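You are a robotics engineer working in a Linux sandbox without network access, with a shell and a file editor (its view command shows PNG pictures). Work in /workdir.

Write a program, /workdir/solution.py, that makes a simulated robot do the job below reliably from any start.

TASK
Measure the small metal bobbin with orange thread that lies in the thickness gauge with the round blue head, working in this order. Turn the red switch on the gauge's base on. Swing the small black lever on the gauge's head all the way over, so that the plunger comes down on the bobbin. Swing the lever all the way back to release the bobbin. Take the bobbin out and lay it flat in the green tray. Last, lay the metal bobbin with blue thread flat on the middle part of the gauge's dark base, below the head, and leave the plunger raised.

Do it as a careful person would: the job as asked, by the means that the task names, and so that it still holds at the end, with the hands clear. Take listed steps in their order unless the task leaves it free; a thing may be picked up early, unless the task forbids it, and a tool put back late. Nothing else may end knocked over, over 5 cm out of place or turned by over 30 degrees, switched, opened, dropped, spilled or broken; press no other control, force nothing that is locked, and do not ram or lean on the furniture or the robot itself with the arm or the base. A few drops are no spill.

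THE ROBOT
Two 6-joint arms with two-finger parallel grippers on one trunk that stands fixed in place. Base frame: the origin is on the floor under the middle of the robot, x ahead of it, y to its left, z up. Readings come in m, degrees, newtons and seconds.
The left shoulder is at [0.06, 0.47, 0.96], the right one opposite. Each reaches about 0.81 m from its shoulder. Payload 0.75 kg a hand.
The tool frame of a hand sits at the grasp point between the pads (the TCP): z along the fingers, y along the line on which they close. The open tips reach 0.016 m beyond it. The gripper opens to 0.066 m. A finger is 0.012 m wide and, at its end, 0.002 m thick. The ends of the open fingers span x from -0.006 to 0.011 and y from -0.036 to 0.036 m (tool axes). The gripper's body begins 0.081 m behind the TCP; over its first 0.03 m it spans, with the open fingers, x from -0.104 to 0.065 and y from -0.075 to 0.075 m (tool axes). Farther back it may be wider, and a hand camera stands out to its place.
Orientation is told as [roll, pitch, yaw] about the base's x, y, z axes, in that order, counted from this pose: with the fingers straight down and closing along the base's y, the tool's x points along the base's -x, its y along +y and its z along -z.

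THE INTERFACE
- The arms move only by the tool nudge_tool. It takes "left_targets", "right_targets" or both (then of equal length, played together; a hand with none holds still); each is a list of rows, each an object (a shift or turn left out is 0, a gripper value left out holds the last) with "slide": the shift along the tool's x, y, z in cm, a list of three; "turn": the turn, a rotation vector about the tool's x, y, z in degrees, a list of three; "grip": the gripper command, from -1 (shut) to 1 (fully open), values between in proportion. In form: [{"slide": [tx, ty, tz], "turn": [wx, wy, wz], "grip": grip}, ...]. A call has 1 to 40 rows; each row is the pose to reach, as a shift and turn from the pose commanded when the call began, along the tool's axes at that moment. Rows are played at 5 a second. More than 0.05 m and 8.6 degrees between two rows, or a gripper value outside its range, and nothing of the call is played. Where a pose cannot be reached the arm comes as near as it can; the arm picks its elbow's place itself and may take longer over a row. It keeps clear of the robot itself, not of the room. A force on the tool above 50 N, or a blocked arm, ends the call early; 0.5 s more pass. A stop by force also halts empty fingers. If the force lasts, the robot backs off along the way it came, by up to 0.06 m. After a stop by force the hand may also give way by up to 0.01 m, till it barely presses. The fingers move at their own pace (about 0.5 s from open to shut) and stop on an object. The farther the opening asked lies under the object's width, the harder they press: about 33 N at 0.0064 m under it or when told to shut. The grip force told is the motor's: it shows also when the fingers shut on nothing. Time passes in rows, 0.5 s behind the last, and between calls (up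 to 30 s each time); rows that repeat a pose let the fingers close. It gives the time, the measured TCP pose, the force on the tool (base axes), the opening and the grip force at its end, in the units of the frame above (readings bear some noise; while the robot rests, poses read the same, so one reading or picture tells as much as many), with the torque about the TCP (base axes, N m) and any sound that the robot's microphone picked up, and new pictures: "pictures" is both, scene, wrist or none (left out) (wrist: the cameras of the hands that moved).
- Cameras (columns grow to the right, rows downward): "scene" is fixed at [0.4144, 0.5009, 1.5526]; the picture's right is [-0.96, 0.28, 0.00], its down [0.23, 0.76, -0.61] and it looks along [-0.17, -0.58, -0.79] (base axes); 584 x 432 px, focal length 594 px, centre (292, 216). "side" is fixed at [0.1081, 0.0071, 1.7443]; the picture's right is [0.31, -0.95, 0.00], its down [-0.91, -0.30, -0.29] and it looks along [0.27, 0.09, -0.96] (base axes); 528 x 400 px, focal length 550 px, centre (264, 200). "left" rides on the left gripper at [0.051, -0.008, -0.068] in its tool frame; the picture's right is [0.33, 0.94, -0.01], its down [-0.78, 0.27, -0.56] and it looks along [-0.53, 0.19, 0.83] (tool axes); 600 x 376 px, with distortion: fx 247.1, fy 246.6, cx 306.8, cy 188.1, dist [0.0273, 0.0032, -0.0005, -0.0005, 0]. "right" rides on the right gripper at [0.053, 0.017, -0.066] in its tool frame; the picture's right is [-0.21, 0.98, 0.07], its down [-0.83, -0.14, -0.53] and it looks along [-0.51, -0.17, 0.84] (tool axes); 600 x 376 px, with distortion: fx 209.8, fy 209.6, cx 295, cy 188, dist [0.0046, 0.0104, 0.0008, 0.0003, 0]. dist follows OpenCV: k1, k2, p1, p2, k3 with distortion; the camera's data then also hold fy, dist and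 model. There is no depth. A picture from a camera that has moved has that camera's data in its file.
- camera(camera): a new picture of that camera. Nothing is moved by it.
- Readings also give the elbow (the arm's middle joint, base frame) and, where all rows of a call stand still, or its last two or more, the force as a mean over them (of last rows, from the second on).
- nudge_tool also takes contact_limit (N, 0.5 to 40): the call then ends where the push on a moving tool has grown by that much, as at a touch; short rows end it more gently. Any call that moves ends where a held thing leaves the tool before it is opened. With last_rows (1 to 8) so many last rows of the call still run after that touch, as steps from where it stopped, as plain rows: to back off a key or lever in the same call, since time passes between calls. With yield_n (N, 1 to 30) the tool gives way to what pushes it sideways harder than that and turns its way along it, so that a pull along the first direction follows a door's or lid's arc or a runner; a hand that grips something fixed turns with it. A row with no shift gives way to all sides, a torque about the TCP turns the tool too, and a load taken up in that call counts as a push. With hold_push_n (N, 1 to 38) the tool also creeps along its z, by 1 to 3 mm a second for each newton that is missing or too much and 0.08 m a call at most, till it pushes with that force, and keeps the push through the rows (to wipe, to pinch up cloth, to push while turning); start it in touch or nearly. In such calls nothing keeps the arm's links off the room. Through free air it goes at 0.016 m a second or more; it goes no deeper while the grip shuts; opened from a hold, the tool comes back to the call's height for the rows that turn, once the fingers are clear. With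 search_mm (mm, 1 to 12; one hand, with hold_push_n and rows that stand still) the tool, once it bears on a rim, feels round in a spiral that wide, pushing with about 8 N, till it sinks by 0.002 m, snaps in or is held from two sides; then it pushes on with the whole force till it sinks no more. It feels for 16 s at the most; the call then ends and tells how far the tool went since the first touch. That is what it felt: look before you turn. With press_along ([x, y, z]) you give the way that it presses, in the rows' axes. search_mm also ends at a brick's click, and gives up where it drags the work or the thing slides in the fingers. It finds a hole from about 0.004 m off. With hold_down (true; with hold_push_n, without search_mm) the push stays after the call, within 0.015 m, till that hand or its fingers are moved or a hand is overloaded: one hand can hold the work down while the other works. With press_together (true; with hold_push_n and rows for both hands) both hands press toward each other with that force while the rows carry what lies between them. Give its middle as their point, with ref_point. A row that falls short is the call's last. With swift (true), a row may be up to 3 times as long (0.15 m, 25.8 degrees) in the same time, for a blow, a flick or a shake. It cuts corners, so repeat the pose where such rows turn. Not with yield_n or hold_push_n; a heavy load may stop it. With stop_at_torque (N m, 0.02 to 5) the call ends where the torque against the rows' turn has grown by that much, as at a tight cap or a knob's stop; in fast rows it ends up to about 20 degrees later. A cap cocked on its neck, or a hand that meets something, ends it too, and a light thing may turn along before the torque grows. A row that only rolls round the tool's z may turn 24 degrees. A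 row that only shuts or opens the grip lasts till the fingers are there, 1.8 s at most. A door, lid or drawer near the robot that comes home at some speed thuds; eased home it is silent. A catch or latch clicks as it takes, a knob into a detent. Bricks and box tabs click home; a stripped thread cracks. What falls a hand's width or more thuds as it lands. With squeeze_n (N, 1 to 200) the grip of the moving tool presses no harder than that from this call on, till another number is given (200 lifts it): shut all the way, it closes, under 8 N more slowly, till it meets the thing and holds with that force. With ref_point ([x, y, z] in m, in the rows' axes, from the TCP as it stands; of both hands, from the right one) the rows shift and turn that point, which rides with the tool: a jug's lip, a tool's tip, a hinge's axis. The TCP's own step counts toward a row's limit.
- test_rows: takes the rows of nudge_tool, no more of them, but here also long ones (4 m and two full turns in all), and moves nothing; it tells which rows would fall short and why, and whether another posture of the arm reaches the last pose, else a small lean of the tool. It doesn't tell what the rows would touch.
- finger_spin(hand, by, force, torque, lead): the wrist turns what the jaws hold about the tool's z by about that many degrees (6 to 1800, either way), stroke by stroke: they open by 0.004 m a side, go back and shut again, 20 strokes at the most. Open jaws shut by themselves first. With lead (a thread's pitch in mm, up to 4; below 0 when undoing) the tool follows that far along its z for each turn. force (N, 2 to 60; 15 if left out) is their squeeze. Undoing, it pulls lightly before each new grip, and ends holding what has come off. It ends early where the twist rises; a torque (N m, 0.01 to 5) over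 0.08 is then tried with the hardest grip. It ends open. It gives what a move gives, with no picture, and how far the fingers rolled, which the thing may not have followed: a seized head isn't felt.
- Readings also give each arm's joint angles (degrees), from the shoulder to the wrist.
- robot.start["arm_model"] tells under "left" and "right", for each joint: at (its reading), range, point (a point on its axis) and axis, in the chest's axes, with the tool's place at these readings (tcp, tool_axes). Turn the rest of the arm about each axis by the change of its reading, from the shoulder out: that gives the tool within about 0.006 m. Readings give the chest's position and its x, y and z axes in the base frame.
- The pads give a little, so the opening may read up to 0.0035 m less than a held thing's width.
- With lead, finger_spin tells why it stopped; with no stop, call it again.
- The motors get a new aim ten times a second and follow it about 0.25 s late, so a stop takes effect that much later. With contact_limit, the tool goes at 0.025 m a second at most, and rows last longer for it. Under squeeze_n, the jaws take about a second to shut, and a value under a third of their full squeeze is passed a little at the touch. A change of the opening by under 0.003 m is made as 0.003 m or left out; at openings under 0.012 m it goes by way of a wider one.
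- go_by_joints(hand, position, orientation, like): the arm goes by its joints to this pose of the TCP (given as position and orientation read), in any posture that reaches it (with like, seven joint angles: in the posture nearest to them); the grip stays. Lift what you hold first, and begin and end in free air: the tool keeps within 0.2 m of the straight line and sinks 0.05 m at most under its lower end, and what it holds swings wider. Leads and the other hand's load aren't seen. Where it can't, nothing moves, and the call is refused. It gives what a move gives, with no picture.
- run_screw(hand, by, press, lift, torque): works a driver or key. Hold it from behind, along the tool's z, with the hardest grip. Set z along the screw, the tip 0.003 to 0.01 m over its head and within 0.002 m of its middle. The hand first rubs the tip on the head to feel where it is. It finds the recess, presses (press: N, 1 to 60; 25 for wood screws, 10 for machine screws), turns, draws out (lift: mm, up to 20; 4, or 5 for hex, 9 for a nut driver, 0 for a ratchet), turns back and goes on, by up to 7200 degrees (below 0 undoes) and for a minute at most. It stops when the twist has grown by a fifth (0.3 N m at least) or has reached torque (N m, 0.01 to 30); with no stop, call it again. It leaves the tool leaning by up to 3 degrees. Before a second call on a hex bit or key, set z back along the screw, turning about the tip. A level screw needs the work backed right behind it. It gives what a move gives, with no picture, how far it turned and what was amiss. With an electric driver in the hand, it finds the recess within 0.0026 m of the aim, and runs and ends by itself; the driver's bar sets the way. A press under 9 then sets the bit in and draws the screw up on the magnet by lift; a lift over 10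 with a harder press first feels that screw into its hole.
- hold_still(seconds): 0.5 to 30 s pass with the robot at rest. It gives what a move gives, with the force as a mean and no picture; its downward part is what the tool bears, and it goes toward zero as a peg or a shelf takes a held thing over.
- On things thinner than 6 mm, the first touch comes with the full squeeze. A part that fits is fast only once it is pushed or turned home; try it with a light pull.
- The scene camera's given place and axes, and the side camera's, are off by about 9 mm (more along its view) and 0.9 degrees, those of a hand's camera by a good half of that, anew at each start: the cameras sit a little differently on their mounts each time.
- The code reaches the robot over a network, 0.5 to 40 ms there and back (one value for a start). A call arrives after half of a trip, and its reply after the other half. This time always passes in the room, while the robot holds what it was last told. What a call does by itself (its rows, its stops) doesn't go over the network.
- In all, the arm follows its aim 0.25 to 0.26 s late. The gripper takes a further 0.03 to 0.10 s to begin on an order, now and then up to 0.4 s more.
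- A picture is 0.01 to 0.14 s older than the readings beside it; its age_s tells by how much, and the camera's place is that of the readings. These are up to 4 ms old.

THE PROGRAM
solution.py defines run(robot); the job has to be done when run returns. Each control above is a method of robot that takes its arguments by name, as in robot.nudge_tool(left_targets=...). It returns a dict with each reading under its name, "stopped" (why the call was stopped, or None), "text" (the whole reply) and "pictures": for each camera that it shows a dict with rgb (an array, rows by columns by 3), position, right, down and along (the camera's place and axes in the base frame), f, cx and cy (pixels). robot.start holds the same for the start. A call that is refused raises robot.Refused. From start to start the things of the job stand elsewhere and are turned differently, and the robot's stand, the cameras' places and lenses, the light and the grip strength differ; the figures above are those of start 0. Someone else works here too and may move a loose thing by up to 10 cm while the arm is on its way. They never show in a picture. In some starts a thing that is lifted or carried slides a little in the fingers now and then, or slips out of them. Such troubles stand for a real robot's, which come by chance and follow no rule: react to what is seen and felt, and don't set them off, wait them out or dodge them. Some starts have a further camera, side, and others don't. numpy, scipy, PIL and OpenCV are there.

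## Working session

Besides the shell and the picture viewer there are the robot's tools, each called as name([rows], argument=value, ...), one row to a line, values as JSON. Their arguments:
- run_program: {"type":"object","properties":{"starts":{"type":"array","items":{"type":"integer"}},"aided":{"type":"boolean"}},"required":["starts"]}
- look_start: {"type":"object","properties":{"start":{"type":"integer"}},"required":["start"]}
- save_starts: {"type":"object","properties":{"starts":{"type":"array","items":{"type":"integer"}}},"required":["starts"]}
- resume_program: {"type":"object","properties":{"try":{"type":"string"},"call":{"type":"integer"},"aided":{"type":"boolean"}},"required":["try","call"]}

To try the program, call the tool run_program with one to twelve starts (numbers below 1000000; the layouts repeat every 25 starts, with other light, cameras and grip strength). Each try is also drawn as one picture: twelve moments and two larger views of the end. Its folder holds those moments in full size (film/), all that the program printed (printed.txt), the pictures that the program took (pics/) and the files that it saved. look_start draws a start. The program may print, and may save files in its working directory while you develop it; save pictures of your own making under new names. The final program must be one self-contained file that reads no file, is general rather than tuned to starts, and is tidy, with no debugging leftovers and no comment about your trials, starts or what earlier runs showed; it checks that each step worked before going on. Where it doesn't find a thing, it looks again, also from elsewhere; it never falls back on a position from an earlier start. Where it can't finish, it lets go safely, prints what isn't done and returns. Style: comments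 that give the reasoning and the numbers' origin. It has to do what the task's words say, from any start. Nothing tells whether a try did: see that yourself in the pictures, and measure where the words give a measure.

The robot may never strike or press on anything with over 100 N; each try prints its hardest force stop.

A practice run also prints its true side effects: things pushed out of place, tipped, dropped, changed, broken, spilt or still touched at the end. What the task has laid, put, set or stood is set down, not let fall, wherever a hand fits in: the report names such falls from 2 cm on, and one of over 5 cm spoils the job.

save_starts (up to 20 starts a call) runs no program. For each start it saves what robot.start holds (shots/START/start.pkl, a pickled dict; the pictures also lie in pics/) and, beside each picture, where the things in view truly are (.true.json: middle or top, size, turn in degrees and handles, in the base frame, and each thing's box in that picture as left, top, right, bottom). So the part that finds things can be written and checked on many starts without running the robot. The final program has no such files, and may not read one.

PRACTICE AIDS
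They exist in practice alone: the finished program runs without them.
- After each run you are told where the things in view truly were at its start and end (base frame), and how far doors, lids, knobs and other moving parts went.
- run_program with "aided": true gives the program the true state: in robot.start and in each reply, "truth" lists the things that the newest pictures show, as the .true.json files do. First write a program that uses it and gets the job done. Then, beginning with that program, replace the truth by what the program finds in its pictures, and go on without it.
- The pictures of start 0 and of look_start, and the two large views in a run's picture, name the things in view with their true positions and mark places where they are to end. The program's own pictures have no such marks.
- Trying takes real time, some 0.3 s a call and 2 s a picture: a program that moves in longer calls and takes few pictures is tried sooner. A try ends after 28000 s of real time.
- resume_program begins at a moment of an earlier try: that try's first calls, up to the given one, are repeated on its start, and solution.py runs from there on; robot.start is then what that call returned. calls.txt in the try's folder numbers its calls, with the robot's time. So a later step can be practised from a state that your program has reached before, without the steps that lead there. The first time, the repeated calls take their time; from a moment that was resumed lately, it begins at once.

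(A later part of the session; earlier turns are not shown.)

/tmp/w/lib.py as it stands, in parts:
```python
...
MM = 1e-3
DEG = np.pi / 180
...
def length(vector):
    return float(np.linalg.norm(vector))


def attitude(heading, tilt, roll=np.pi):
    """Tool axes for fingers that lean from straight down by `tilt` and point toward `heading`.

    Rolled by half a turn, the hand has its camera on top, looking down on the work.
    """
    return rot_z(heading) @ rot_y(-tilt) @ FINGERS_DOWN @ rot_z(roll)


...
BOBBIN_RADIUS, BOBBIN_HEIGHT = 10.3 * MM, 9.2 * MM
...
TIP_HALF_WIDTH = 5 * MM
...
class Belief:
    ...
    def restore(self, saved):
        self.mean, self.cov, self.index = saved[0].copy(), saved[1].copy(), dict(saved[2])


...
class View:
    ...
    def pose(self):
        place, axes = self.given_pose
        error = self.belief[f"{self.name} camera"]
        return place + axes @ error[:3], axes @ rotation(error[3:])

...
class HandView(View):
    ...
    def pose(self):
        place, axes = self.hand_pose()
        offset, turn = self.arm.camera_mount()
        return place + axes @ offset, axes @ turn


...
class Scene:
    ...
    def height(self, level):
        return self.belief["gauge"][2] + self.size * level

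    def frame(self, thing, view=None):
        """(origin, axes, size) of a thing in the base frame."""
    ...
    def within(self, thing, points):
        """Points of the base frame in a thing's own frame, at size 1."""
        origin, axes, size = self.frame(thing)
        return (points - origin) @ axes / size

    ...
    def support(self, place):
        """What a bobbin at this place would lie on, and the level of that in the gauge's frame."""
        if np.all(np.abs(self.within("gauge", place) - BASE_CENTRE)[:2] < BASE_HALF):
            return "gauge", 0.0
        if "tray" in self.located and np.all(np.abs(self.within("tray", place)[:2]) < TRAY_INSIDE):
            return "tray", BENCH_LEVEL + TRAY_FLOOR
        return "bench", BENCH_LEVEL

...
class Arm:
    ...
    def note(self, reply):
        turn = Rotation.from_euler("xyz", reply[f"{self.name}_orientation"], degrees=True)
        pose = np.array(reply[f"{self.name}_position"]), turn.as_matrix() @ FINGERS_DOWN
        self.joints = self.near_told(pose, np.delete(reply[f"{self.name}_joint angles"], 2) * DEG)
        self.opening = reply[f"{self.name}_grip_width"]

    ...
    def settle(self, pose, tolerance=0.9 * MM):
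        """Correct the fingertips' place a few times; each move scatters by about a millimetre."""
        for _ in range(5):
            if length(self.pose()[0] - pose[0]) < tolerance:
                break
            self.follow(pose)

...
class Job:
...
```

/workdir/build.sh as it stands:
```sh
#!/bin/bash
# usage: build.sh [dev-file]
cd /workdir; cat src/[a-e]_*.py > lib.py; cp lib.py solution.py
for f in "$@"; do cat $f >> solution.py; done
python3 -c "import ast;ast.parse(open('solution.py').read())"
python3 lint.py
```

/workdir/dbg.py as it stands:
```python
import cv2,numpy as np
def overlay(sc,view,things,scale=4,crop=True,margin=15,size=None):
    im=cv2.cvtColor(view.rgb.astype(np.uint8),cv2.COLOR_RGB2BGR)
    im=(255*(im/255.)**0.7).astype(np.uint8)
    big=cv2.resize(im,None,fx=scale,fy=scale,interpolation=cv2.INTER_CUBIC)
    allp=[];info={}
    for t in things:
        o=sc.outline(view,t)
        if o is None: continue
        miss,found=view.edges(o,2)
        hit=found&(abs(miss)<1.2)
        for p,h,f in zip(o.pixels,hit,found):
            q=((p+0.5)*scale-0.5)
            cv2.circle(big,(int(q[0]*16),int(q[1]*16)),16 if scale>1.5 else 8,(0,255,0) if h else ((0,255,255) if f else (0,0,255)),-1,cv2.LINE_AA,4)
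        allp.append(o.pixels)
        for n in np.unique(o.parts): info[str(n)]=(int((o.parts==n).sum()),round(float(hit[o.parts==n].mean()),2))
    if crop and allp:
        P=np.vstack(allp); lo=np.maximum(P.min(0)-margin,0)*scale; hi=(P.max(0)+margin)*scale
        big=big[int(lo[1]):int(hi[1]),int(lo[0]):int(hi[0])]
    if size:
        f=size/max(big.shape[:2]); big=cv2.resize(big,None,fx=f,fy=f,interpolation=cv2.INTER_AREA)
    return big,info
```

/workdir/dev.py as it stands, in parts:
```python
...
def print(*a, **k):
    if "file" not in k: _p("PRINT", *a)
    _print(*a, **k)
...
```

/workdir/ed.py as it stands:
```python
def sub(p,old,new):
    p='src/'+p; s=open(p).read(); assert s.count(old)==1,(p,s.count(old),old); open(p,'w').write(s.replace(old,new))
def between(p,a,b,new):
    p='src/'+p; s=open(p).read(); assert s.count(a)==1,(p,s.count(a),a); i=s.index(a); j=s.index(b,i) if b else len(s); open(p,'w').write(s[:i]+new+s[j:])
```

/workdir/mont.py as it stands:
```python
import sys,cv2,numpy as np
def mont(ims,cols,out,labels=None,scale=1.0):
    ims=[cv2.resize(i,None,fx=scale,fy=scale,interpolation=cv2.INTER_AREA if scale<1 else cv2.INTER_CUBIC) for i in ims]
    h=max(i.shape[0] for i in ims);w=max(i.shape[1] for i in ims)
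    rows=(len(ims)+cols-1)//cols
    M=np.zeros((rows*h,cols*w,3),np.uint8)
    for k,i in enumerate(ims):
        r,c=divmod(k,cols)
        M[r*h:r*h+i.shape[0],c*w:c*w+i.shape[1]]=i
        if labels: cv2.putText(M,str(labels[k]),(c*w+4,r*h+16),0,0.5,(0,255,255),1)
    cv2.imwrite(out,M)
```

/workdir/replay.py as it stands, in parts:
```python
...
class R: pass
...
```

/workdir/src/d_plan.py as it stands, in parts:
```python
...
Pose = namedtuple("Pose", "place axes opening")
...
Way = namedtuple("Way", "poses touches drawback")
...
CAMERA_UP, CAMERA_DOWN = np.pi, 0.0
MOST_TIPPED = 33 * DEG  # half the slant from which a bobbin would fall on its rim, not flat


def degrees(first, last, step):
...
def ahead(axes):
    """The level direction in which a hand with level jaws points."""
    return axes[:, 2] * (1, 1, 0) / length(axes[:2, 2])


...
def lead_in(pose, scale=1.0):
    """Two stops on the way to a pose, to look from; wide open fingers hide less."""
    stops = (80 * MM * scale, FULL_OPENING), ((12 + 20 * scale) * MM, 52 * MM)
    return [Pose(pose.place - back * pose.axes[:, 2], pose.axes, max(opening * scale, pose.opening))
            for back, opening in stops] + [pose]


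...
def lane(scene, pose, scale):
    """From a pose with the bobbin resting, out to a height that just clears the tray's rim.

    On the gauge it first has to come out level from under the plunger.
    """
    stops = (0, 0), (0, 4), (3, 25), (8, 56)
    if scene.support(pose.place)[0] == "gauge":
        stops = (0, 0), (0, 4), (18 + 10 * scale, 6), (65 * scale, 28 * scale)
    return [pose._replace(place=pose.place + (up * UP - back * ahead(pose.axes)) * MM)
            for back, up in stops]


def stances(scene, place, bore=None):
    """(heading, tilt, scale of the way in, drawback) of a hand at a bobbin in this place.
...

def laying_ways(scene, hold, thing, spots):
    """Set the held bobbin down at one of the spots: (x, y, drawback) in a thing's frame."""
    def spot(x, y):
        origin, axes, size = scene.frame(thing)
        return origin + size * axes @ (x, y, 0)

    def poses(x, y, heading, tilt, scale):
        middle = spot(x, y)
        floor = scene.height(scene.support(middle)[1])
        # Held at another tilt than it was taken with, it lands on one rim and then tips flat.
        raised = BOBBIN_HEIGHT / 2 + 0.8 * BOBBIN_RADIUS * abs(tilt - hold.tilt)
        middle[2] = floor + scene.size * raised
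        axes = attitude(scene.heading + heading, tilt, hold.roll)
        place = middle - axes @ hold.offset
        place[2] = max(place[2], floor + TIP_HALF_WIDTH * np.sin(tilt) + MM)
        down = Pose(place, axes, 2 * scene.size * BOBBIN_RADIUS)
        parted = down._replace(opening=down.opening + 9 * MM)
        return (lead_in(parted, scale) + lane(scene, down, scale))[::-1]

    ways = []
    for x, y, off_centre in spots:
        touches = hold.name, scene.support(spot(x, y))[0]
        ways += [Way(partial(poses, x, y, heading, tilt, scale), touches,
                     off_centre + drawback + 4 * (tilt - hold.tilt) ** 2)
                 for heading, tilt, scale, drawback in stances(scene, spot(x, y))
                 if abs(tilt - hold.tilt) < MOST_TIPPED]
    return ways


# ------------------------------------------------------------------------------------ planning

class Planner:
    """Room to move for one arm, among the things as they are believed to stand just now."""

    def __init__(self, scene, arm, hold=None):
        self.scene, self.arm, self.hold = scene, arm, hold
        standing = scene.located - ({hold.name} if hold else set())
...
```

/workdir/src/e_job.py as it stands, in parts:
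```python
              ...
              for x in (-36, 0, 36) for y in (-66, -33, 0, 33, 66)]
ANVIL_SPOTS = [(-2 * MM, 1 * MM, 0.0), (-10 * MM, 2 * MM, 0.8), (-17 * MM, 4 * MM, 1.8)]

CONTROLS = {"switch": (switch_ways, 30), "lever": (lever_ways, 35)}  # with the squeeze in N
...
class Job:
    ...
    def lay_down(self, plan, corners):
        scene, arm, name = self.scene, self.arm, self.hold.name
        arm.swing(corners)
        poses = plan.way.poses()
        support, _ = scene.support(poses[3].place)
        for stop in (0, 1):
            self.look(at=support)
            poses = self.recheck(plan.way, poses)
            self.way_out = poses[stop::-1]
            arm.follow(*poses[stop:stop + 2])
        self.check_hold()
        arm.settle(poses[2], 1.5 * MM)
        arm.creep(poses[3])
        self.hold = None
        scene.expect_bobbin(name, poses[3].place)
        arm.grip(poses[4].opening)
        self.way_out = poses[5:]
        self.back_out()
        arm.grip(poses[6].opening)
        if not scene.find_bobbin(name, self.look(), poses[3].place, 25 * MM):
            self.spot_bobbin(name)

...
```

```bash
cd /workdir && sed -n 400,760p src/b_vision.py
```

```text
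            leaders = trials[np.argsort(0.002 * (trials ** 2).sum(axis=1) - score)[:20]]
            best, spread = leaders[0], leaders.std(axis=0) + 0.1 * spread
        return modes @ best

    def fit(self, view, thing, needed=0.6):
        """Update the belief from the thing's outline in a picture.

        Gives the share of the outline that was found, or None if the thing is out of view.
        Under the `needed` share the belief stays as it was.
        """
        belief = self.belief
        outline = self.outline(view, thing)
        if outline is None:
            return None
        names = [f"{view.name} camera"] if thing == "fingers" else view.unknowns + ["gauge", thing]
        at = np.unique(np.concatenate([belief.index[name] for name in names]))
        prior, cov = belief.mean.copy(), belief.cov[np.ix_(at, at)]
        slopes = self.sensitivity(view, thing, outline, at)
        belief.mean[at] += self.rough_step(view, outline, slopes, cov)
        for reach in (5, 3, 2):
            outline = self.outline(view, thing)
            if outline is None:
                belief.mean = prior
                return None
            slopes = np.einsum("nk,nkj->nj", outline.normals,
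                               self.sensitivity(view, thing, outline, at))
            miss, found = view.edges(outline, reach)
            surprise = miss + slopes @ (belief.mean - prior)[at]
            # An edge is good to half a pixel, but neighbours err alike: a part counts as 12 points.
            _, part, counts = np.unique(outline.parts, return_inverse=True, return_counts=True)
            # The tray's shape is known less well than the others.
            trust = found * np.minimum(1, 12 / counts[part]) / (2 if thing == "tray" else 0.5) ** 2
            for _ in range(4):
                weighted = slopes.T * trust / (1 + (miss / (0.45 * reach)) ** 2) ** 2
                information = weighted @ slopes
                gain = belief.cov[:, at] @ np.linalg.inv(np.eye(len(at)) + information @ cov)
                change = gain @ weighted @ surprise
                miss = surprise - slopes @ change[at]
            belief.mean = prior + change
        hits = found & (np.abs(miss) < 1.2)
        share = float(np.average(hits, weights=np.minimum(1, 40 / counts[part])))
        if share < needed:
            belief.mean = prior
        else:
            shrunk = belief.cov - gain @ information @ belief.cov[at]
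            belief.cov = (shrunk + shrunk.T) / 2
        return share

    def doubt_gauge(self):
        """The gauge stands loose: a hand at its controls may have shifted it."""
        self.belief.loosen("gauge", (5 * MM, 5 * MM, 0, 3 * DEG, 0))

    def track_gauge(self, view):
        """Whether the gauge is found about where it should be; None if little of it is in view.

        If nothing nearby fits better, half its outline will do: seen from below, the head's
        glossy rim mirrors the ceiling and does not show.
        """
        before = self.belief.save()
        for shifted, needed in ((False, 0.6), (True, 0.6), (False, 0.45)):
            if shifted:
                if len(self.outline(view, "gauge") or ()) < 40:
                    return None
                self.doubt_gauge()
            if (self.fit(view, "gauge", needed) or 0) >= needed:
                return True
            self.belief.restore(before)
        return False

    def mask(self, view, thing, parts):
        """The pixels that these parts of a thing should cover."""
        mask = np.zeros(view.rgb.shape[:2], np.uint8)
        for part in parts:
            corners = self.pixels(view, thing, part.points).round().astype(np.int32)
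            cv2.fillConvexPoly(mask, cv2.convexHull(corners), 1)
        return mask > 0

    def tray_misfit(self, view):
        """The share of the tray's picture that is wrong: wood in its outline, its green outside."""
        clear = ~self.mask(view, "fingers", view.fingers)  # they mirror the tray
        inside = self.mask(view, "tray", TRAY[:1]) & clear
        _, patches = cv2.connectedComponents((is_green(view.blurred(2)) & clear).astype(np.uint8))
        green = np.isin(patches, patches[inside]) & (patches > 0)
        wrong = np.where(inside, is_wood(view.blurred(2)), green)
        # A sliver of the tray proves nothing: count 50 square centimetres more as right.
        sliver = view.span(0.07, self.frame("tray")[0]) ** 2
        return wrong.sum() / ((inside | green).sum() + sliver)

    def track_tray(self, view):
        """Follow the tray, and look for it anew if someone has moved it."""
        self.belief.loosen("tray", (3 * MM, 3 * MM, 1.5 * DEG))
        self.fit(view, "tray")
        if self.tray_misfit(view) > 0.08:
            self.lost.add("tray")
        if "tray" in self.lost:
            self.find_tray([view])

    def fit_best(self, views, thing, guesses, needed):
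        """Fit the thing from each guess (view, mean, spread); keep what the pictures bear out."""
        start, best, best_support = self.belief.save(), None, 0.0
        for first, mean, spread in guesses:
            self.belief.reset(thing, mean, spread)
            support = self.fit(first, thing, needed) or 0.0
            if support >= needed:
                shares = [self.fit(view, thing, needed) for view in views if view is not first]
                support += sum(share for share in shares if share and share >= needed)
                if support > best_support:
                    best, best_support = self.belief.save(), support
            self.belief.restore(start)
        if best:
            self.belief.restore(best)
        return best is not None

    def most_alike(self, thing, guesses, width, count):
        """The guesses (view, mean, spread) that look best at a glance."""
        start, scores = self.belief.save(), []
        for view, mean, spread in guesses:
            self.belief.reset(thing, mean, spread)
            scores.append(self.likeness(view, thing, width))
        self.belief.restore(start)
        return [guesses[i] for i in np.argsort(scores)[::-1][:count]]

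    def find_gauge(self, views):
        """Look for the gauge anywhere: try each blue patch as its head."""
        # One picture does not tell size from distance. As a first guess, a workbench is about
        # 0.8 m high times the size of the workplace; further pictures measure both.
        base_top, sizes, doubt = 0.8 - BENCH_LEVEL, (0.93, 1.0, 1.07), 0.04
        if "gauge" in self.located:
            base_top, sizes = self.height(0) / self.size, [self.size]
            doubt = self.belief.spread("gauge")[4]
        head_level = base_top + HEAD_CENTRE[2]
        guesses = []
        for view in views:
            red, green, blue = np.moveaxis(view.blurred(2), -1, 0)
            patches = ((blue - red > 0.25) & (green - red > 0.1) & (blue - green > -0.05))
            for pixel in peaks(cv2.GaussianBlur(patches.astype(np.float32), (0, 0), 7), 8, 0.2, 8):
                for size in sizes:
                    head = view.on_level(pixel, size * head_level)
                    if head is None or head[0] < 0.1 or length(head[:2]) > 1.4:
                        continue
                    sight = head - view.pose()[0]
                    sight *= head_level / min(sight[2], -0.1)
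                    linked = doubt * np.array([*sight[:2], base_top, 0, 1])
                    spread = np.outer(linked, linked) + np.diag(
                        np.square([0.01, 0.01, 0.3 * doubt, 12 * DEG, doubt / 8]))
                    guesses += [(view, (*head[:2], size * base_top, heading * DEG, size), spread)
                                for heading in range(-80, 81, 20)]
        known, self.located = self.located, self.located | {"gauge", "switch", "lever"}
        if self.fit_best(views, "gauge", self.most_alike("gauge", guesses, 6, 6), 0.6):
            self.lost.discard("gauge")
            self.bench = self.belief["gauge"] if self.bench is None else self.bench
        else:
            self.located = known

    def tray_cover(self, view, placings):
        """For each (x, y, turn) of the tray: the shares of it that look green, and like wood."""
        x, y, z = self.size * TRAY_GRID.T
        flat = placings[:, :1] + 1j * placings[:, 1:2] + np.exp(1j * placings[:, 2:]) * (x + 1j * y)
        pixels = view.project(np.stack(np.broadcast_arrays(
            flat.real, flat.imag, self.height(BENCH_LEVEL) + z), axis=-1))
        colours, shown = sample(view.blurred(2), pixels), view.shows(pixels)
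        return (is_green(colours) & shown).mean(axis=1), (is_wood(colours) & shown).mean(axis=1)

    def find_tray(self, views):
        """Look for the tray anywhere on the bench: lay it over each large green patch."""
        shifts = np.array(list(itertools.product(np.arange(-0.06, 0.061, 0.012), repeat=2)))
        guesses = []
        for view in views:
            patches = is_green(view.blurred(2)).astype(np.uint8)
            _, _, stats, centres = cv2.connectedComponentsWithStats(patches)
            for area, pixel in zip(stats[1:, cv2.CC_STAT_AREA], centres[1:]):
                middle = view.on_level(pixel, self.height(BENCH_LEVEL + TRAY_HEIGHT / 2))
                if (middle is None or length(middle - self.frame("bench")[0]) > 0.6
                        or area < view.span(0.07, middle) ** 2):
                    continue
                placings = np.array([(*place, turn) for place in middle[:2] + shifts
                                     for turn in np.arange(0, 180, 10) * DEG])
                green, wood = self.tray_cover(view, placings)
                best = np.argmax(green - 2 * wood)
                if green[best] > 0.6 and wood[best] < 0.08:
                    guesses.append((view, placings[best], (0.012, 0.012, 6 * DEG)))
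        known, self.located = self.located, self.located | {"tray"}
        if self.fit_best(views, "tray", guesses, 0.55):
            self.lost.discard("tray")
        else:
            self.located = known

    def read_lever(self, view):
        """The lever's angle, tried over its whole travel; None if it is not seen."""
        guesses = [(view, angle, [6 * DEG]) for angle in np.linspace(LEVER_OVER, LEVER_BACK, 19)]
        if not self.fit_best([view], "lever", self.most_alike("lever", guesses, 2, 2), 0.5):
            return None
        return float(self.belief["lever"][0])

    def read_switch(self, view):
        """The switch's angle by its white mark on the red blade; None if that is not seen."""
        angles = np.arange(SWITCH_ON - 15 * DEG, SWITCH_OFF + 15 * DEG, DEG)
        origin, axes, size = self.frame("gauge")

        def line(aside):
            turned = np.array([(SWITCH_MARK + (0, aside, 0)) @ rot_z(angle).T for angle in angles])
            return origin + size * (SWITCH_PIVOT + turned) @ axes.T

        mark, left, right = (sample(view.log, view.project(line(aside * MM))).mean(axis=1)
                             for aside in (0, 2.8, -2.8))
        whiteness = (mark - (left + right) / 2)[:, 1] * ((left + right) @ RED > 0.6)
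        best = whiteness.argmax()
        hidden = self.sight_blockers(view).hide(view.pose()[0], line(0)[best], MM, but=["blade"])
        if whiteness[best] < 0.25 or hidden.any():
            return None
        angle = np.average(angles, weights=np.maximum(whiteness - 0.6 * whiteness[best], 0))
        self.belief.reset("switch", angle, [3 * DEG])
        return float(angle)

    def support(self, place):
        """What a bobbin at this place would lie on, and the level of that in the gauge's frame."""
        if np.all(np.abs(self.within("gauge", place) - BASE_CENTRE)[:2] < BASE_HALF):
            return "gauge", 0.0
        if "tray" in self.located and np.all(np.abs(self.within("tray", place)[:2]) < TRAY_INSIDE):
            return "tray", BENCH_LEVEL + TRAY_FLOOR
        return "bench", BENCH_LEVEL

    def discs(self, view, centre, radius, level):
        """(merit, place) of even discs with a dark middle, of a bobbin's size, round a centre.

        The picture is redrawn as seen from above, so that one set of rings suits all places.
        """
        cell = 1.2 * MM
        ticks = np.arange(-radius, radius, cell * self.size)
        grid = np.stack(np.broadcast_arrays(centre[0] + ticks, centre[1] + ticks[:, None],
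                                            self.height(level + BOBBIN_HEIGHT)), axis=-1)
        pixels = view.project(grid)
        plan = sample(view.log, pixels)
        distance = np.hypot(*np.mgrid[-12:13, -12:13]) * cell / MM

        def ring(image, inner, outer):
            kernel = ((distance >= inner) & (distance < outer)).astype(np.float32)
            return cv2.filter2D(image, -1, kernel / kernel.sum())

        flange = ring(plan, 5, 8.3)
        uneven = np.sqrt(np.abs(ring(plan ** 2, 5, 8.3) - flange ** 2).mean(axis=2))
        bore = (flange - ring(plan, 0, 2)).mean(axis=2)
        # A harmonic mean is high only if the disc stands out on every side, unlike a screw hole.
        soft = cv2.blur(plan, (3, 3))
        rim = 8 / sum(1 / (0.03 + np.linalg.norm(flange - np.roll(soft, shift, (0, 1)), axis=2))
                      for shift in rings(0, 0, 11, 0, sides=8)[:, :2].round().astype(int))
        merit = np.clip(bore, 0, 0.25) * np.minimum(rim, 0.6) / (uneven + 0.06) * view.shows(pixels)
        return [(merit[row, column], grid[row, column]) for column, row in peaks(merit, 6, 0.15, 8)]

    def has_room_for(self, name, view, place, level):
        """Whether a bobbin seen at this place could rest there, on that level."""
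        others = [self.frame(other)[0] for other in self.located & {"orange", "blue"} - {name}]
        gauge = Solids(self.placed_parts(["gauge"]))
        return (abs(self.support(place)[1] - level) < 10 * MM
                and STRIP_FRONT < self.within("bench", place)[0] < STRIP_BACK
                and not gauge.hide(view.pose()[0], place[None], -3 * MM)[0]
                and all(length((place - other)[:2]) > 18 * MM for other in others))

    def bobbin_spots(self, name, views, centre, radius):
        """Places within `radius` of a centre where the bobbin may lie, the likeliest first."""
        spots = [(merit, place) for view in views for level in (0.0, BENCH_LEVEL)
                 for merit, place in self.discs(view, centre, radius + 15 * MM, level)
                 if length((place - centre)[:2]) < radius
                 and self.has_room_for(name, view, place, level)]
        return [place for _, place in sorted(spots, key=lambda spot: -spot[0])]

    def expect_bobbin(self, name, place):
        self.rests_at[name] = self.support(place)[1]
        self.located.add(name)
        self.on_rim.pop(name, None)
        self.belief.reset(name, place[:2], [5 * MM] * 2)

    def thread_colour(self, view, name):
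        """The colour of the thread on the bobbin's near side; None if it cannot be told."""
        middle, eye = self.frame(name)[0], view.pose()[0]
        toward = (eye - middle) * (1, 1, 0) / length((eye - middle)[:2])
        outward = np.array([rot_z(turn * DEG) @ toward for turn in range(-30, 31, 10)])
        outward *= self.size * BOBBIN_RADIUS
        top = middle + self.size * BOBBIN_HEIGHT / 2 * UP
        thread, rim, flange = (view.project(points) for points in
                               (middle + outward, top + outward, top + 0.65 * outward))
        hidden = self.sight_blockers(view).hide(eye, middle + outward, MM, but=[name])
        if length((thread - rim)[3]) < 2 or hidden.mean() > 0.4 or not view.shows(thread).all():
            return None
        # The steel is grey, so comparing with it takes out the camera's colour cast.
        tint = np.median(sample(view.log, thread[None]) - sample(view.log, flange[None]), axis=1)
        red, green, blue = tint[0]
        if blue - red > 0.07 and blue - green > 0.1:  # in the flange's shade it is nearly black
            return "blue"
        return "orange" if red - blue > 0.35 and red - green > 0.2 else None

    def thread_match(self, view, tint, near, axes):
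        """(correlation, middle) of the best match for the thread of a bobbin with these axes."""
        centre, half = view.project(near), int(view.span(18 * MM, near))
        facing = np.sign((view.pose()[0] - near) @ axes[:, 2])
        band = np.zeros((8 * half, 8 * half), np.float32)  # drawn four times as fine
        for points, value in (THREAD, 1), (rings(0, 0, 10.3, 3.8 * facing), 0):
            corners = view.project(near + self.size * MM * points @ axes.T) - centre + half
            cv2.fillConvexPoly(band, cv2.convexHull((4 * corners).astype(np.int32)), value)
        band = cv2.resize(cv2.GaussianBlur(band, (0, 0), 4), (2 * half, 2 * half))
        patch = cv2.getRectSubPix(tint, (4 * half, 4 * half), tuple(centre))
        _, best, _, at = cv2.minMaxLoc(cv2.matchTemplate(patch, band, cv2.TM_CCOEFF_NORMED))
        middle = view.on_level(centre + at - half, near[2])
        shows = middle is not None and band.mean() > 0.02  # along the bore, a flange hides it
        return best * shows, middle

    def find_on_rim(self, name, view, centre, radius):
        """After a fall a bobbin may stand on its rim. Only its thread stands out then."""
        tint = view.blurred(1) @ np.float32(RED if name == "orange" else BLUE)
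        excess = (cv2.blur(tint, (3, 3)) - cv2.blur(tint, (41, 41))) * (tint > 0.35)
        other = (is_green(view.blurred(2)) | self.mask(view, "fingers", view.fingers)
                 | self.mask(view, "switch", SWITCH) | self.mask(view, "gauge", GAUGE[1:]))
        excess[cv2.dilate(other.astype(np.uint8), np.ones((5, 5))) > 0] = 0
        headings = np.arange(0, 180, 5) * DEG
        for pixel, level in itertools.product(peaks(excess, 12, 0.15, 40),
                                              (0.0, BENCH_LEVEL + TRAY_FLOOR, BENCH_LEVEL)):
            near = view.on_level(pixel, self.height(level + BOBBIN_RADIUS))
            if (near is None or length((near - centre)[:2]) > radius
                    or view.span(BOBBIN_RADIUS, near) < 8 or not view.shows(pixel, 20)
                    or self.support(near)[1] != level
                    or not self.has_room_for(name, view, near, level)):
                continue
            merits, middles = zip(*(self.thread_match(view, tint, near, rot_z(heading) @ ON_RIM)
                                    for heading in headings))
            best = np.argmax(merits)
            lying_flat, _ = self.thread_match(view, tint, near, np.eye(3))
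            if merits[best] > max(0.85, lying_flat + 0.1):  # a mere edge matches up to about 0.8
                self.expect_bobbin(name, middles[best])
                self.on_rim[name] = headings[best]
                return True
        return False

    def find_bobbin(self, name, view, centre, radius):
        """Look from close by for the bobbin with thread of this colour.

        From straight above only the flange shows, and from the side only the thread; either will
        do only where the bobbin was just seen.
        """
        belief = self.belief.save()
        rests_at, on_rim, located = dict(self.rests_at), dict(self.on_rim), set(self.located)
        for place in self.bobbin_spots(name, [view], centre, radius)[:4]:
            known = name in located - set(on_rim) and length((place - centre)[:2]) < 25 * MM
            self.expect_bobbin(name, place)
            if (self.fit(view, name) or 0) >= 0.6:
                colour = self.thread_colour(view, name)
                if colour == name or (known and colour is None):
                    return True
            self.belief.restore(belief)
        self.rests_at, self.on_rim, self.located = rests_at, on_rim, located
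        sight = view.pose()[0] - centre
        if (name in located - set(on_rim) and sight[2] < 0.3 * length(sight)
                and self.thread_colour(view, name) == name):
            return True
        located.discard(name)
        return self.find_on_rim(name, view, centre, radius)
```

```bash
cd /workdir && cat replay.py | head -30; cat t_pl.py; cat short.py; cat par.sh; python3 - <<'E'
import pickle
st,log,S=pickle.load(open('runs/022_start504/log.pkl','rb'))
for t in st['truth']: print(t)
E
```

```text
import sys,glob,pickle
from lib import *
from dbg import overlay
from mont import mont
np.set_printoptions(precision=2,suppress=True,linewidth=200)
class R: pass
def replay(run):
    """yields (index, job, view, reply) after each hand look"""
    d=glob.glob(f'runs/{run}')[0]; L=pickle.load(open(d+'/log.pkl','rb'))
    r=R(); r.start=L[0]; j=Job(r); j.find_things()
    for i,(name,kw,rep) in enumerate(L[1]):
        if rep is None or isinstance(rep,str): continue
        for a in j.arms:
            if f'{a.name}_position' in rep: a.note(rep)
        for a in j.arms:
            if a.name in rep.get('pictures',{}):
                r.camera=lambda camera:rep; j.arm=a; j.scene.doubt_gauge()
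                yield i+1,j,j.look(),rep
def stored(run,which=None):
    """views with the belief as it was in the run"""
    d=glob.glob(f'runs/{run}')[0]; L=pickle.load(open(d+'/log.pkl','rb'))
    r=R(); r.start=L[0]; j=Job(r)
    for i,(sv,loc,rests,name,q,op) in L[2].items():
        if which is not None and i not in which: continue
        j.scene.belief.restore(sv); j.scene.located=set(loc); j.scene.lost=set(); j.scene.bench=j.scene.belief['gauge']; j.scene.rests_at=dict(rests); j.arm=a=j.arms[name=='right']; a.joints=q; a.opening=op
        rep=L[1][i-1][2]
        yield i,j,HandView(a,rep['pictures'][name]),rep
def before(run,i):
    """the picture of call i, with the belief of the last stored look before it"""
    d=glob.glob(f'runs/{run}')[0]; L=pickle.load(open(d+'/log.pkl','rb'))
from replay import *
d='runs/'+sys.argv[1]; st,log,S=pickle.load(open(d+'/log.pkl','rb')); r=R(); r.start=st; j=Job(r); last=None
for i,(n,kw,rep) in enumerate(log):
    if isinstance(rep,str) or i+1<int(sys.argv[2]) or n=='camera': continue
    p=[t.get('now') for t in rep.get('truth',[]) if 'plunger' in t['name']]
    sv,loc,rests,name,q,op=S[max(k for k in S if k<=i)]; j.scene.belief.restore(sv); a=j.arms[name=='right']; a.note(rep); P,A=a.pose(); tip=j.scene.within('gauge',P)/MM
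    if np.abs(tip).max()<60: t,ro=tilt_and_roll(A); h=ahead(A); print(i+1,p,name,tip.round(1),'tilt',round(t/DEG),'roll',round(ro/DEG),'head',round((np.arctan2(h[1],h[0])-j.scene.heading)/DEG),'open',a.opening)
import sys,re
for l in sys.stdin:
    print(re.sub(r'(?<=\d)\[[-\d,]+\]r[-\d]+/[-\d]+l[-\d]+','',l.strip()))
#!/bin/bash
export OMP_NUM_THREADS=1; s=$1; shift
python3 $s 'range(0,25,2)' "$@" > /tmp/a.txt 2>&1 & python3 $s 'range(1,25,2)' "$@" > /tmp/b.txt 2>&1; wait; cat /tmp/a.txt /tmp/b.txt | sort -n -s
{'name': 'thickness gauge power switch', 'centre': [0.341, 0.024, 0.782], 'handles': [[0.341, 0.024, 0.787]], 'moves': 'turns', 'axis': [0.0, 0.0, -1.0], 'pivot': [0.341, 0.024, 0.771], 'now': 0.0, 'shut_open': [0.0, 90.0]}
{'name': 'thickness gauge lift lever', 'centre': [0.359, 0.103, 0.922], 'handles': [[0.353, 0.104, 0.94]], 'moves': 'turns', 'axis': [0.01, 1.0, 0.0], 'pivot': [0.365, 0.099, 0.907], 'now': 70.0, 'shut_open': [0.0, 70.0]}
{'name': 'bobbin', 'centre': [0.365, 0.069, 0.775], 'size': [0.02, 0.019, 0.009], 'yaw': 179.0, 'tilt': 0, 'foot_top_z': [0.771, 0.779]}
{'name': 'green work tray', 'top': [0.376, -0.186, 0.746], 'size': [0.121, 0.177], 'yaw': 173.0}
{'name': 'bobbin', 'centre': [0.245, 0.134, 0.747], 'size': [0.02, 0.019, 0.009], 'yaw': -89.0, 'tilt': 0, 'foot_top_z': [0.743, 0.751]}
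{'name': 'thickness gauge anvil', 'top': [0.365, 0.069, 0.771], 'size': [0.075, 0.084], 'yaw': -91.0}
{'name': 'thickness gauge plunger', 'centre': [0.364, 0.061, 0.827], 'moves': 'slides', 'axis': [0.0, 0.0, 1.0], 'now': 0.0185, 'shut_open': [0.0, 0.02]}
{'name': 'thickness gauge', 'centre': [0.388, 0.061, 0.85], 'size': [0.112, 0.141, 0.215], 'yaw': -91.0, 'tilt': 0, 'foot_top_z': [0.743, 0.958]}
{'name': 'work tray', 'centre': [0.376, -0.186, 0.761], 'size': [0.131, 0.187, 0.037], 'yaw': 173.0, 'tilt': 0, 'foot_top_z': [0.743, 0.78]}
{'name': 'snap press lever', 'centre': [0.717, 0.169, 1.042], 'handles': [[0.671, 0.17, 1.1]], 'moves': 'turns', 'axis': [-0.01, -1.0, 0.0], 'pivot': [0.811, 0.168, 0.921], 'now': -0.0, 'shut_open': [0.0, 55.0]}
{'name': 'bodysuit tab', 'centre': [0.544, 0.181, 0.743], 'corners': [[0.489, 0.118, 0.743], [0.602, 0.12, 0.743], [0.599, 0.243, 0.743], [0.486, 0.241, 0.743]], 'top_z': 0.743, 'own_corners': [[0.599, 0.243, 0.743], [0.486, 0.241, 0.743], [0.489, 0.118, 0.743], [0.602, 0.12, 0.743]], 'lies_open': 1.0}
{'name': 'multimeter range dial', 'centre': [0.576, -0.138, 0.782], 'handles': [[0.576, -0.138, 0.789]], 'moves': 'turns', 'axis': [0.0, 0.0, -1.0], 'pivot': [0.576, -0.138, 0.773], 'now': 0.0, 'shut_open': [0.0, 120.0]}
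{'name': 'snap stud', 'centre': [0.541, 0.307, 0.752], 'size': [0.015, 0.015, 0.01], 'yaw': 179.0, 'tilt': 0, 'foot_top_z': [0.746, 0.757]}
{'name': 'needle plate', 'centre': [0.547, 0.021, 0.745], 'size': [0.056, 0.06, 0.004], 'yaw': -111.0, 'tilt': 0, 'foot_top_z': [0.743, 0.746]}
{'name': 'snap stud', 'centre': [0.541, 0.33, 0.752], 'size': [0.015, 0.015, 0.01], 'yaw': 179.0, 'tilt': 0, 'foot_top_z': [0.746, 0.757]}
{'name': 'stud dish', 'centre': [0.541, 0.331, 0.749], 'size': [0.084, 0.066, 0.013], 'yaw': -93.0, 'tilt': 0, 'foot_top_z': [0.743, 0.756]}
```

```bash
cd /workdir && cat > t_pl3.py <<'E'
from replay import *
for d in sorted(glob.glob(sys.argv[1])):
  try: st,log,S=pickle.load(open(d+'/log.pkl','rb'))
  except: continue
  if not st.get('truth'): continue
  r=R(); r.start=st; j=Job(r); rows={}; 
  for i,(n,kw,rep) in enumerate(log):
    if isinstance(rep,str) or n=='camera': continue
    T=rep.get('truth',[]); an=[np.array(t['top']) for t in T if 'anvil' in t['name']]; pl=[np.array(t['centre']) for t in T if 'plunger' in t['name']]
    ks=[k for k in S if k<=i]
    if not (an and pl and ks): continue
    sv,loc,rests,name,q,op=S[max(ks)]
    if 'orange' not in rests: continue
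    j.scene.belief.restore(sv); a=j.arms[name=='right']; a.note(rep); P,A=a.pose(); tip=j.scene.within('gauge',P)/MM
    if not 0.014<a.opening<0.0225 or rep[f'{name}_grasp_force']<5 or np.abs(tip).max()>45: continue
    for t in T:
      if t['name']=='bobbin' and length(np.array(t['centre'])-an[0])<.045:
        k=j.scene.size
        rows.setdefault('B' if 'blue' not in loc else 'O',[]).append(f"d{length((t['centre']-pl[0])[:2])/MM/k:.0f} z{(t['foot_top_z'][0]-an[0][2])/MM/k:.0f}-{(t['foot_top_z'][1]-an[0][2])/MM/k:.0f} t{t['tilt']} tip{tip[2]:.0f}")
  print(d[5:],' | '.join(rows.get('B',[])[-4:]))
E
OMP_NUM_THREADS=1 python3 t_pl3.py 'runs/0[12]*' | tail -48
```

```text
011_start2 d30 z6-18 t4 tip17 | d2 z4-16 t4 tip16 | d1 z3-15 t4 tip15 | d2 z2-14 t4 tip13
011_start5 d3 z1-18 t16 tip10 | d3 z1-17 t16 tip10 | d3 z4-20 t16 tip12 | d3 z-1-15 t15 tip8
012_start10 d1 z1-9 t0 tip7 | d31 z6-21 t16 tip15 | d2 z3-18 t16 tip12 | d0 z1-15 t16 tip9
012_start11 d28 z7-21 t14 tip16 | d2 z4-19 t14 tip14 | d1 z4-18 t14 tip13 | d1 z0-14 t14 tip10
012_start13 d1 z0-15 t11 tip13 | d1 z1-16 t11 tip14 | d0 z2-17 t11 tip15 | d2 z-1-14 t11 tip13
012_start19 d17 z0-18 t22 tip10 | d18 z1-18 t22 tip10 | d17 z2-19 t22 tip11 | d18 z0-17 t21 tip9
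012_start20 d28 z2-17 t12 tip11 | d2 z0-15 t12 tip9 | d2 z2-17 t12 tip10 | d1 z-1-13 t9 tip7
012_start4 d2 z3-21 t18 tip15 | d1 z3-20 t18 tip14 | d3 z1-18 t18 tip13 | d0 z-1-16 t18 tip10
013_start0 d3 z0-9 t0 tip6 | d33 z4-21 t14 tip16 | d2 z2-18 t14 tip14 | d2 z-1-14 t14 tip10
013_start1 d3 z0-10 t0 tip5 | d30 z4-19 t13 tip15 | d3 z2-18 t14 tip14 | d2 z-1-15 t14 tip11
013_start11 d7 z0-9 t0 tip6 | d28 z5-20 t14 tip13 | d1 z4-18 t14 tip12 | d1 z0-14 t14 tip8
013_start112 d4 z0-10 t0 tip6 | d32 z3-19 t14 tip16 | d3 z2-17 t14 tip13 | d2 z-1-15 t14 tip11
013_start114 d29 z4-18 t12 tip12 | d2 z2-16 t12 tip10 | d1 z3-17 t12 tip11 | d2 z0-14 t12 tip8
013_start115 d32 z4-19 t12 tip13 | d3 z2-18 t12 tip11 | d3 z1-16 t12 tip10 | d4 z0-15 t11 tip8
013_start116 d31 z6-22 t16 tip15 | d2 z3-19 t16 tip13 | d1 z3-19 t16 tip12 | d2 z0-15 t17 tip9
013_start3 d13 z0-14 t11 tip9 | d10 z0-14 t11 tip9 | d11 z1-15 t11 tip10 | d12 z0-13 t11 tip9
013_start6 d3 z0-10 t0 tip5 | d31 z7-18 t4 tip14 | d3 z4-15 t4 tip12 | d4 z0-11 t3 tip7
013_start7 d2 z0-22 t28 tip11 | d2 z0-22 t28 tip11 | d2 z2-23 t28 tip13 | d2 z-2-19 t28 tip9
013_start8 d2 z0-9 t0 tip7 | d31 z5-16 t2 tip12 | d2 z4-15 t2 tip10 | d2 z0-10 t2 tip6
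013_start9 
015_start11 
015_start35 
015_start36 
015_start61 
015_start86 
017_start300 d2 z2-18 t14 tip15 | d2 z2-18 t14 tip15 | d2 z0-16 t14 tip14 | d1 z-1-15 t14 tip11
017_start301 
017_start302 d32 z4-19 t14 tip17 | d2 z3-18 t14 tip15 | d2 z3-18 t14 tip15 | d1 z-1-14 t14 tip11
017_start305 
017_start308 d1 z1-10 t0 tip13 | d1 z1-10 t0 tip12 | d1 z0-9 t0 tip11 | d1 z0-9 t0 tip11
017_start315 
018_start300 
018_start301 d3 z7-20 t10 tip10 | d4 z8-20 t10 tip10 | d4 z7-20 t10 tip10 | d3 z4-17 t10 tip6
018_start303 
018_start304 d16 z9-19 t3 tip10 | d14 z7-18 t4 tip9 | d14 z7-18 t4 tip9 | d13 z6-17 t4 tip7
018_start306 d28 z5-20 t12 tip13 | d1 z2-17 t12 tip10 | d1 z2-17 t12 tip10 | d2 z-1-14 t12 tip7
018_start307 
019_start300 
019_start303 d2 z1-14 t8 tip7 | d2 z1-14 t8 tip7 | d2 z4-17 t8 tip10 | d2 z0-12 t8 tip5
019_start304 d10 z7-17 t2 tip12 | d10 z7-17 t2 tip12 | d10 z6-16 t2 tip11 | d10 z2-12 t2 tip7
019_start307 d12 z-1-29 t79 tip11 | d12 z-1-29 t80 tip11 | d13 z0-30 t80 tip12 | d14 z-3-27 t80 tip9
021_start507 d43 z5-25 t22 tip14 | d19 z2-22 t22 tip12 | d19 z2-22 t22 tip12 | d18 z-1-18 t22 tip8
022_start504 d13 z-1-15 t16 tip11 | d13 z-1-16 t16 tip11 | d13 z-1-16 t16 tip11 | d13 z-1-16 t16 tip11
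022_start507 d27 z5-22 t16 tip15 | d3 z2-18 t16 tip12 | d3 z2-18 t16 tip12 | d3 z-1-15 t16 tip9
022_start513 d18 z-1-18 t22 tip10 | d17 z-1-18 t22 tip11 | d16 z0-19 t22 tip12 | d16 z-1-16 t17 tip10
022_start519 d20 z-1-18 t23 tip9 | d20 z-1-18 t23 tip9 | d19 z0-19 t23 tip11 | d17 z-1-18 t23 tip9
022_start529 d29 z6-24 t17 tip19 | d2 z3-20 t18 tip16 | d2 z3-20 t18 tip16 | d2 z-1-16 t18 tip12
022_start532 d27 z3-19 t16 tip13 | d3 z2-19 t16 tip12 | d3 z2-19 t16 tip12 | d5 z0-16 t16 tip10
```

```bash
cd /workdir && pkill -f t_plan.py; cp -r src old/src_022 && python3 - <<'E'
from ed import *
sub("d_plan.py",'''    On the gauge it first has to come out level from under the plunger.
''','''    On the gauge it first has to come out from under the plunger, and keeps low there: the plunger
    has no spring of its own, and would stay wherever a rim that caught its shoe had drawn it.
''')
sub("d_plan.py","stops = (0, 0), (0, 4), (18 + 10 * scale, 6), (65 * scale, 28 * scale)","stops = (0, 0), (0, 2), (18 + 10 * scale, 2.5), (65 * scale, 28 * scale)")
sub("d_plan.py",'''        touches = hold.name, scene.support(spot(x, y))[0]
''','''        touches = hold.name, scene.support(spot(x, y))[0]
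        under_shoe = thing == "gauge" and np.hypot(x, y) < 17 * MM
''')
sub("d_plan.py","if abs(tilt - hold.tilt) < MOST_TIPPED]","if abs(tilt - hold.tilt) < (TIPPED_UNDER_SHOE if under_shoe else MOST_TIPPED)]")
sub("d_plan.py",'''would fall on its rim, not flat
''','''would fall on its rim, not flat
TIPPED_UNDER_SHOE = 17 * DEG  # its raised rim then passes 3 mm under the plunger's shoe
''')
sub("e_job.py",'''ANVIL_SPOTS = [(-2 * MM, 1 * MM, 0.0), (-10 * MM, 2 * MM, 0.8), (-17 * MM, 4 * MM, 1.8)]
''','''ANVIL_SPOTS = [(x * MM, y * MM, np.hypot(x, y) / 10)
               for x, y in ((-2, 1), (-10, 2), (-14, 12), (-18, 4))]
''')
E
./build.sh dev.py; time ./par.sh t_plan.py B | sed 's/.* B\([lr-]\)/B\1/' | cat -n
```

```text
unused [] long []
     1	Br4.3[75,40,57]r36/18l5 >r2.7[0,0,0,54,57]r4/13l12 n3z64x-109FLIP 23
     2	Br5.5[0,40,57]r79/18l29 >r3.1[0,0,-20,54,57]r4/12l41 n1z35x-70 42
     3	Bl4.6[0,52,57]r110/18l32 >l3.1[0,0,-10,54,57]r4/10l15 n1z36x-98 21
     4	Br5.0[60,40,57]r17/18l12 >r2.4[0,0,0,54,57]r4/14l5 n1z38x-87 19
     5	Bl3.2[-120,40,57]r33/16l38 >l1.8[0,0,-110,56,57]r3/6l25 n1z38x-127 106
     6	Br5.3[0,36,57]r52/13l21 >r3.0[0,0,-20,52,57]r4/11l20 n1z34x-110 21
     7	Br5.4[30,56,57]r82/18l8 >r3.0[-1,0,0,54,57]r6/16l10 n1z32x-126 21
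     8	Br4.6[45,28,57]r12/14l12 >r0.8[-1,0,0,46,26]r4/14l14 n3z43x-86 26
     9	Bl4.9[0,52,57]r90/40l31 >l3.2[0,0,-10,54,57]r5/12l10 n1z35x-134 117
    10	Br5.0[30,52,57]r59/16l5 >r3.0[0,0,0,54,57]r3/13l10 n1z37x-112 20
    11	Bl5.2[-30,40,57]r53/18l21 >l2.4[0,0,-40,56,57]r3/7l18 n1z38x-53 31
    12	Br5.5[-15,40,57]r84/18l42 >r3.3[0,0,-40,50,57]r5/11l31 n1z33x-76 19
    13	Br5.6[0,40,57]r48/18l12 >r3.0[0,0,-20,54,57]r4/14l20 n1z38x-63 28
    14	Bl2.9[-90,40,57]r75/18l37 >l1.9[0,0,-90,56,57]r3/6l23 n1z38x-44 47
    15	Bl4.4[15,40,57]r103/18l38 >l3.2[0,0,-10,52,57]r5/10l16 n1z34x-68 21
    16	Br5.5[0,40,57]r83/18l20 >r2.9[0,0,-10,56,57]r4/13l44 n1z35x-61 35
    17	Bl5.2[-15,40,57]r62/18l33 >l2.7[0,0,-30,56,57]r4/11l31 n1z37x-60 33
    18	Bl4.5[0,40,57]r69/18l41 >l3.5[0,0,-10,54,57]r5/16l47 n1z34x-72 24
    19	Bl4.7[60,40,57]r29/17l28 >l2.9[0,0,0,54,57]r4/11l30 n1z40x-105 50
    20	Br4.7[-30,24,57]r13/19l13 >r1.4[-1,0,-40,46,57]r5/13l13 n1z38x-69 46
    21	Bl4.2[-30,40,57]r6/18l31 >l3.2[0,0,-10,52,57]r5/12l13 n1z33x-58 21
    22	Bl4.3[0,40,57]r109/18l47 >l3.1[0,0,-10,56,57]r4/14l21 n1z34x-59 23
    23	Br5.3[-30,40,57]r115/18l37 >r3.2[0,0,-30,52,57]r5/14l21 n1z42x-57 23
    24	Bl4.4[15,40,57]r79/18l32 >l3.2[0,0,-10,54,57]r4/14l19 n1z38x-67 20
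    25	Bl4.4[30,40,57]r68/18l27 >l3.2[0,0,0,54,57]r4/14l13 n1z39x-120 21
real	8m35.985s
user	11m37.033s
sys	2m34.892s
```

```bash
cd /workdir && python3 - <<'E'
from ed import *
sub("d_plan.py",'''    On the gauge it first has to come out from under the plunger, and keeps low there: the plunger
    has no spring of its own, and would stay wherever a rim that caught its shoe had drawn it.
''','''    On the gauge it first has to come out from under the plunger. It keeps low there, since a rim
    that caught the plunger's shoe could draw the plunger down.
''')
between("d_plan.py","def laying_ways(","# ------------------------------------------------------------------------------------ planning",'''def laying_ways(scene, hold, thing, spots):
    """Set the held bobbin down at one of the spots: (x, y, drawback) in a thing's frame.

    Where the gauge's head and plunger leave too little room, the hand stops `short` of the spot.
    """
    def spot(x, y):
        origin, axes, size = scene.frame(thing)
        return origin + size * axes @ (x, y, 0)

    def poses(x, y, short, heading, tilt, scale):
        axes = attitude(scene.heading + heading, tilt, hold.roll)
        middle = spot(x, y) - scene.size * short * ahead(axes)
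        floor = scene.height(scene.support(middle)[1])
        # Held at another tilt than it was taken with, it lands on one rim and then tips flat.
        raised = BOBBIN_HEIGHT / 2 + 0.8 * BOBBIN_RADIUS * abs(tilt - hold.tilt)
        middle[2] = floor + scene.size * raised
        place = middle - axes @ hold.offset
        place[2] = max(place[2], floor + TIP_HALF_WIDTH * np.sin(tilt) + MM)
        down = Pose(place, axes, 2 * scene.size * BOBBIN_RADIUS)
        parted = down._replace(opening=down.opening + 9 * MM)
        return (lead_in(parted, scale) + lane(scene, down, scale))[::-1]

    stops = [(0, MOST_TIPPED)]
    if thing == "gauge":
        stops = [(2 * MM, TIPPED_UNDER_SHOE), (10 * MM, TIPPED_UNDER_SHOE), (18 * MM, MOST_TIPPED)]
    ways = []
    for (x, y, off_centre), (short, most_tipped) in itertools.product(spots, stops):
        touches = hold.name, scene.support(spot(x, y))[0]
        ways += [Way(partial(poses, x, y, short, heading, tilt, scale), touches,
                     off_centre + short / (10 * MM) + drawback + 4 * (tilt - hold.tilt) ** 2)
                 for heading, tilt, scale, drawback in stances(scene, spot(x, y))
                 if abs(tilt - hold.tilt) < most_tipped]
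    return ways


''')
sub("e_job.py",'''ANVIL_SPOTS = [(x * MM, y * MM, np.hypot(x, y) / 10)
               for x, y in ((-2, 1), (-10, 2), (-14, 12), (-18, 4))]
''','''ANVIL_SPOTS = [(0, MM, 0)]  # under the plunger
''')
E
cat ed.py; sed -n '/^def laying_ways/,/^class Planner/p' src/d_plan.py | tail -22; ./build.sh dev.py
export OMP_NUM_THREADS=1; (python3 t_plan.py '[4,7,10]' B > /tmp/a.txt 2>&1 & python3 t_plan.py '[13,19,6,0]' B > /tmp/b.txt 2>&1; wait); cat /tmp/a.txt /tmp/b.txt
```

```text
def sub(p,old,new):
    p='src/'+p; s=open(p).read(); assert s.count(old)==1,(p,s.count(old),old); open(p,'w').write(s.replace(old,new))
def between(p,a,b,new):
    p='src/'+p; s=open(p).read(); assert s.count(a)==1,(p,s.count(a),a); i=s.index(a); j=s.index(b,i) if b else len(s); open(p,'w').write(s[:i]+new+s[j:])
        place = middle - axes @ hold.offset
        place[2] = max(place[2], floor + TIP_HALF_WIDTH * np.sin(tilt) + MM)
        down = Pose(place, axes, 2 * scene.size * BOBBIN_RADIUS)
        parted = down._replace(opening=down.opening + 9 * MM)
        return (lead_in(parted, scale) + lane(scene, down, scale))[::-1]

    stops = [(0, MOST_TIPPED)]
    if thing == "gauge":
        stops = [(2 * MM, TIPPED_UNDER_SHOE), (10 * MM, TIPPED_UNDER_SHOE), (18 * MM, MOST_TIPPED)]
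    ways = []
    for (x, y, off_centre), (short, most_tipped) in itertools.product(spots, stops):
        touches = hold.name, scene.support(spot(x, y))[0]
        ways += [Way(partial(poses, x, y, short, heading, tilt, scale), touches,
                     off_centre + short / (10 * MM) + drawback + 4 * (tilt - hold.tilt) ** 2)
                 for heading, tilt, scale, drawback in stances(scene, spot(x, y))
                 if abs(tilt - hold.tilt) < most_tipped]
    return ways


# ------------------------------------------------------------------------------------ planning

class Planner:
unused [] long []
4 [365.  62.  -1.  94.] Ol2.2[-80,56,57]r5/8l33 RELAYl-0.4[-6,-3,0,90,24,26]r20/11l5 n4z254x-139 Or3.7[90,20,57]r15/11l29 >r3.4[0,0,0,90,20,57]r4/29l40 n1z37x-100 Bl3.6[-120,40,57]r33/16l38 >l2.0[0,0,0,-110,56,57]r3/8l25 n1z38x-127 110
7 [409.  22.  -4.  93.] Or3.1[0,54,26]r3/13l10 >r3.3[0,0,0,-45,40,57]r3/23l31 n3z41x-26 Br4.6[45,28,57]r12/14l12 >r0.7[0,0,1,0,46,26]r4/14l15 n3z36x-86 27
10 [711. 477.   6.  96.] Ol3.3[-50,56,57]r4/9l12 >l2.9[0,0,0,0,40,57]r2/23l12 n2z192x-121FLIP Bl5.2[-30,40,57]r53/18l21 >l2.4[0,0,0,-30,56,57]r3/9l21 n1z40x-57 31
13 [334. -86.  -4.  94.] Or2.6[-50,48,26]r3/6l10 >r2.7[0,-2,0,-30,24,57]r3/17l46 n3z110x-90 Bl3.5[-90,40,57]r75/18l37 >l2.2[0,0,0,-90,56,57]r3/7l23 n1z38x-44 47
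19 [ 386. -105.   -7.   93.] Or3.4[-30,56,57]r3/7l14 >r3.2[0,0,0,-60,40,57]r3/23l36 n2z162x-110 Br4.7[-30,24,57]r13/19l13 >r1.1[0,0,1,-40,46,57]r5/9l11 n1z38x-65 45
6 [554.  33.   4. 105.] Or3.6[0,54,57]r4/12l6 >r3.3[0,0,0,-75,40,57]r4/22l16 n2z52x-61 Br5.3[30,56,57]r82/18l8 >r3.0[0,0,1,0,54,57]r5/16l10 n1z32x-126 21
0 [441.  31.   5.  93.] Or3.7[0,54,57]r4/10l11 >r3.5[0,0,0,-15,40,57]r3/23l27 n4z52x-65 Br4.3[75,40,57]r36/18l5 >r2.7[0,0,0,0,54,57]r4/13l12 n3z64x-109FLIP 23
```

```bash
cd /workdir && python3 - <<'E'
from ed import *
sub("e_job.py","arm.settle(poses[2], 1.5 * MM)","arm.settle(poses[2], 2 * MM)")
E
./build.sh dev.py
```

```text
unused [] long []
```

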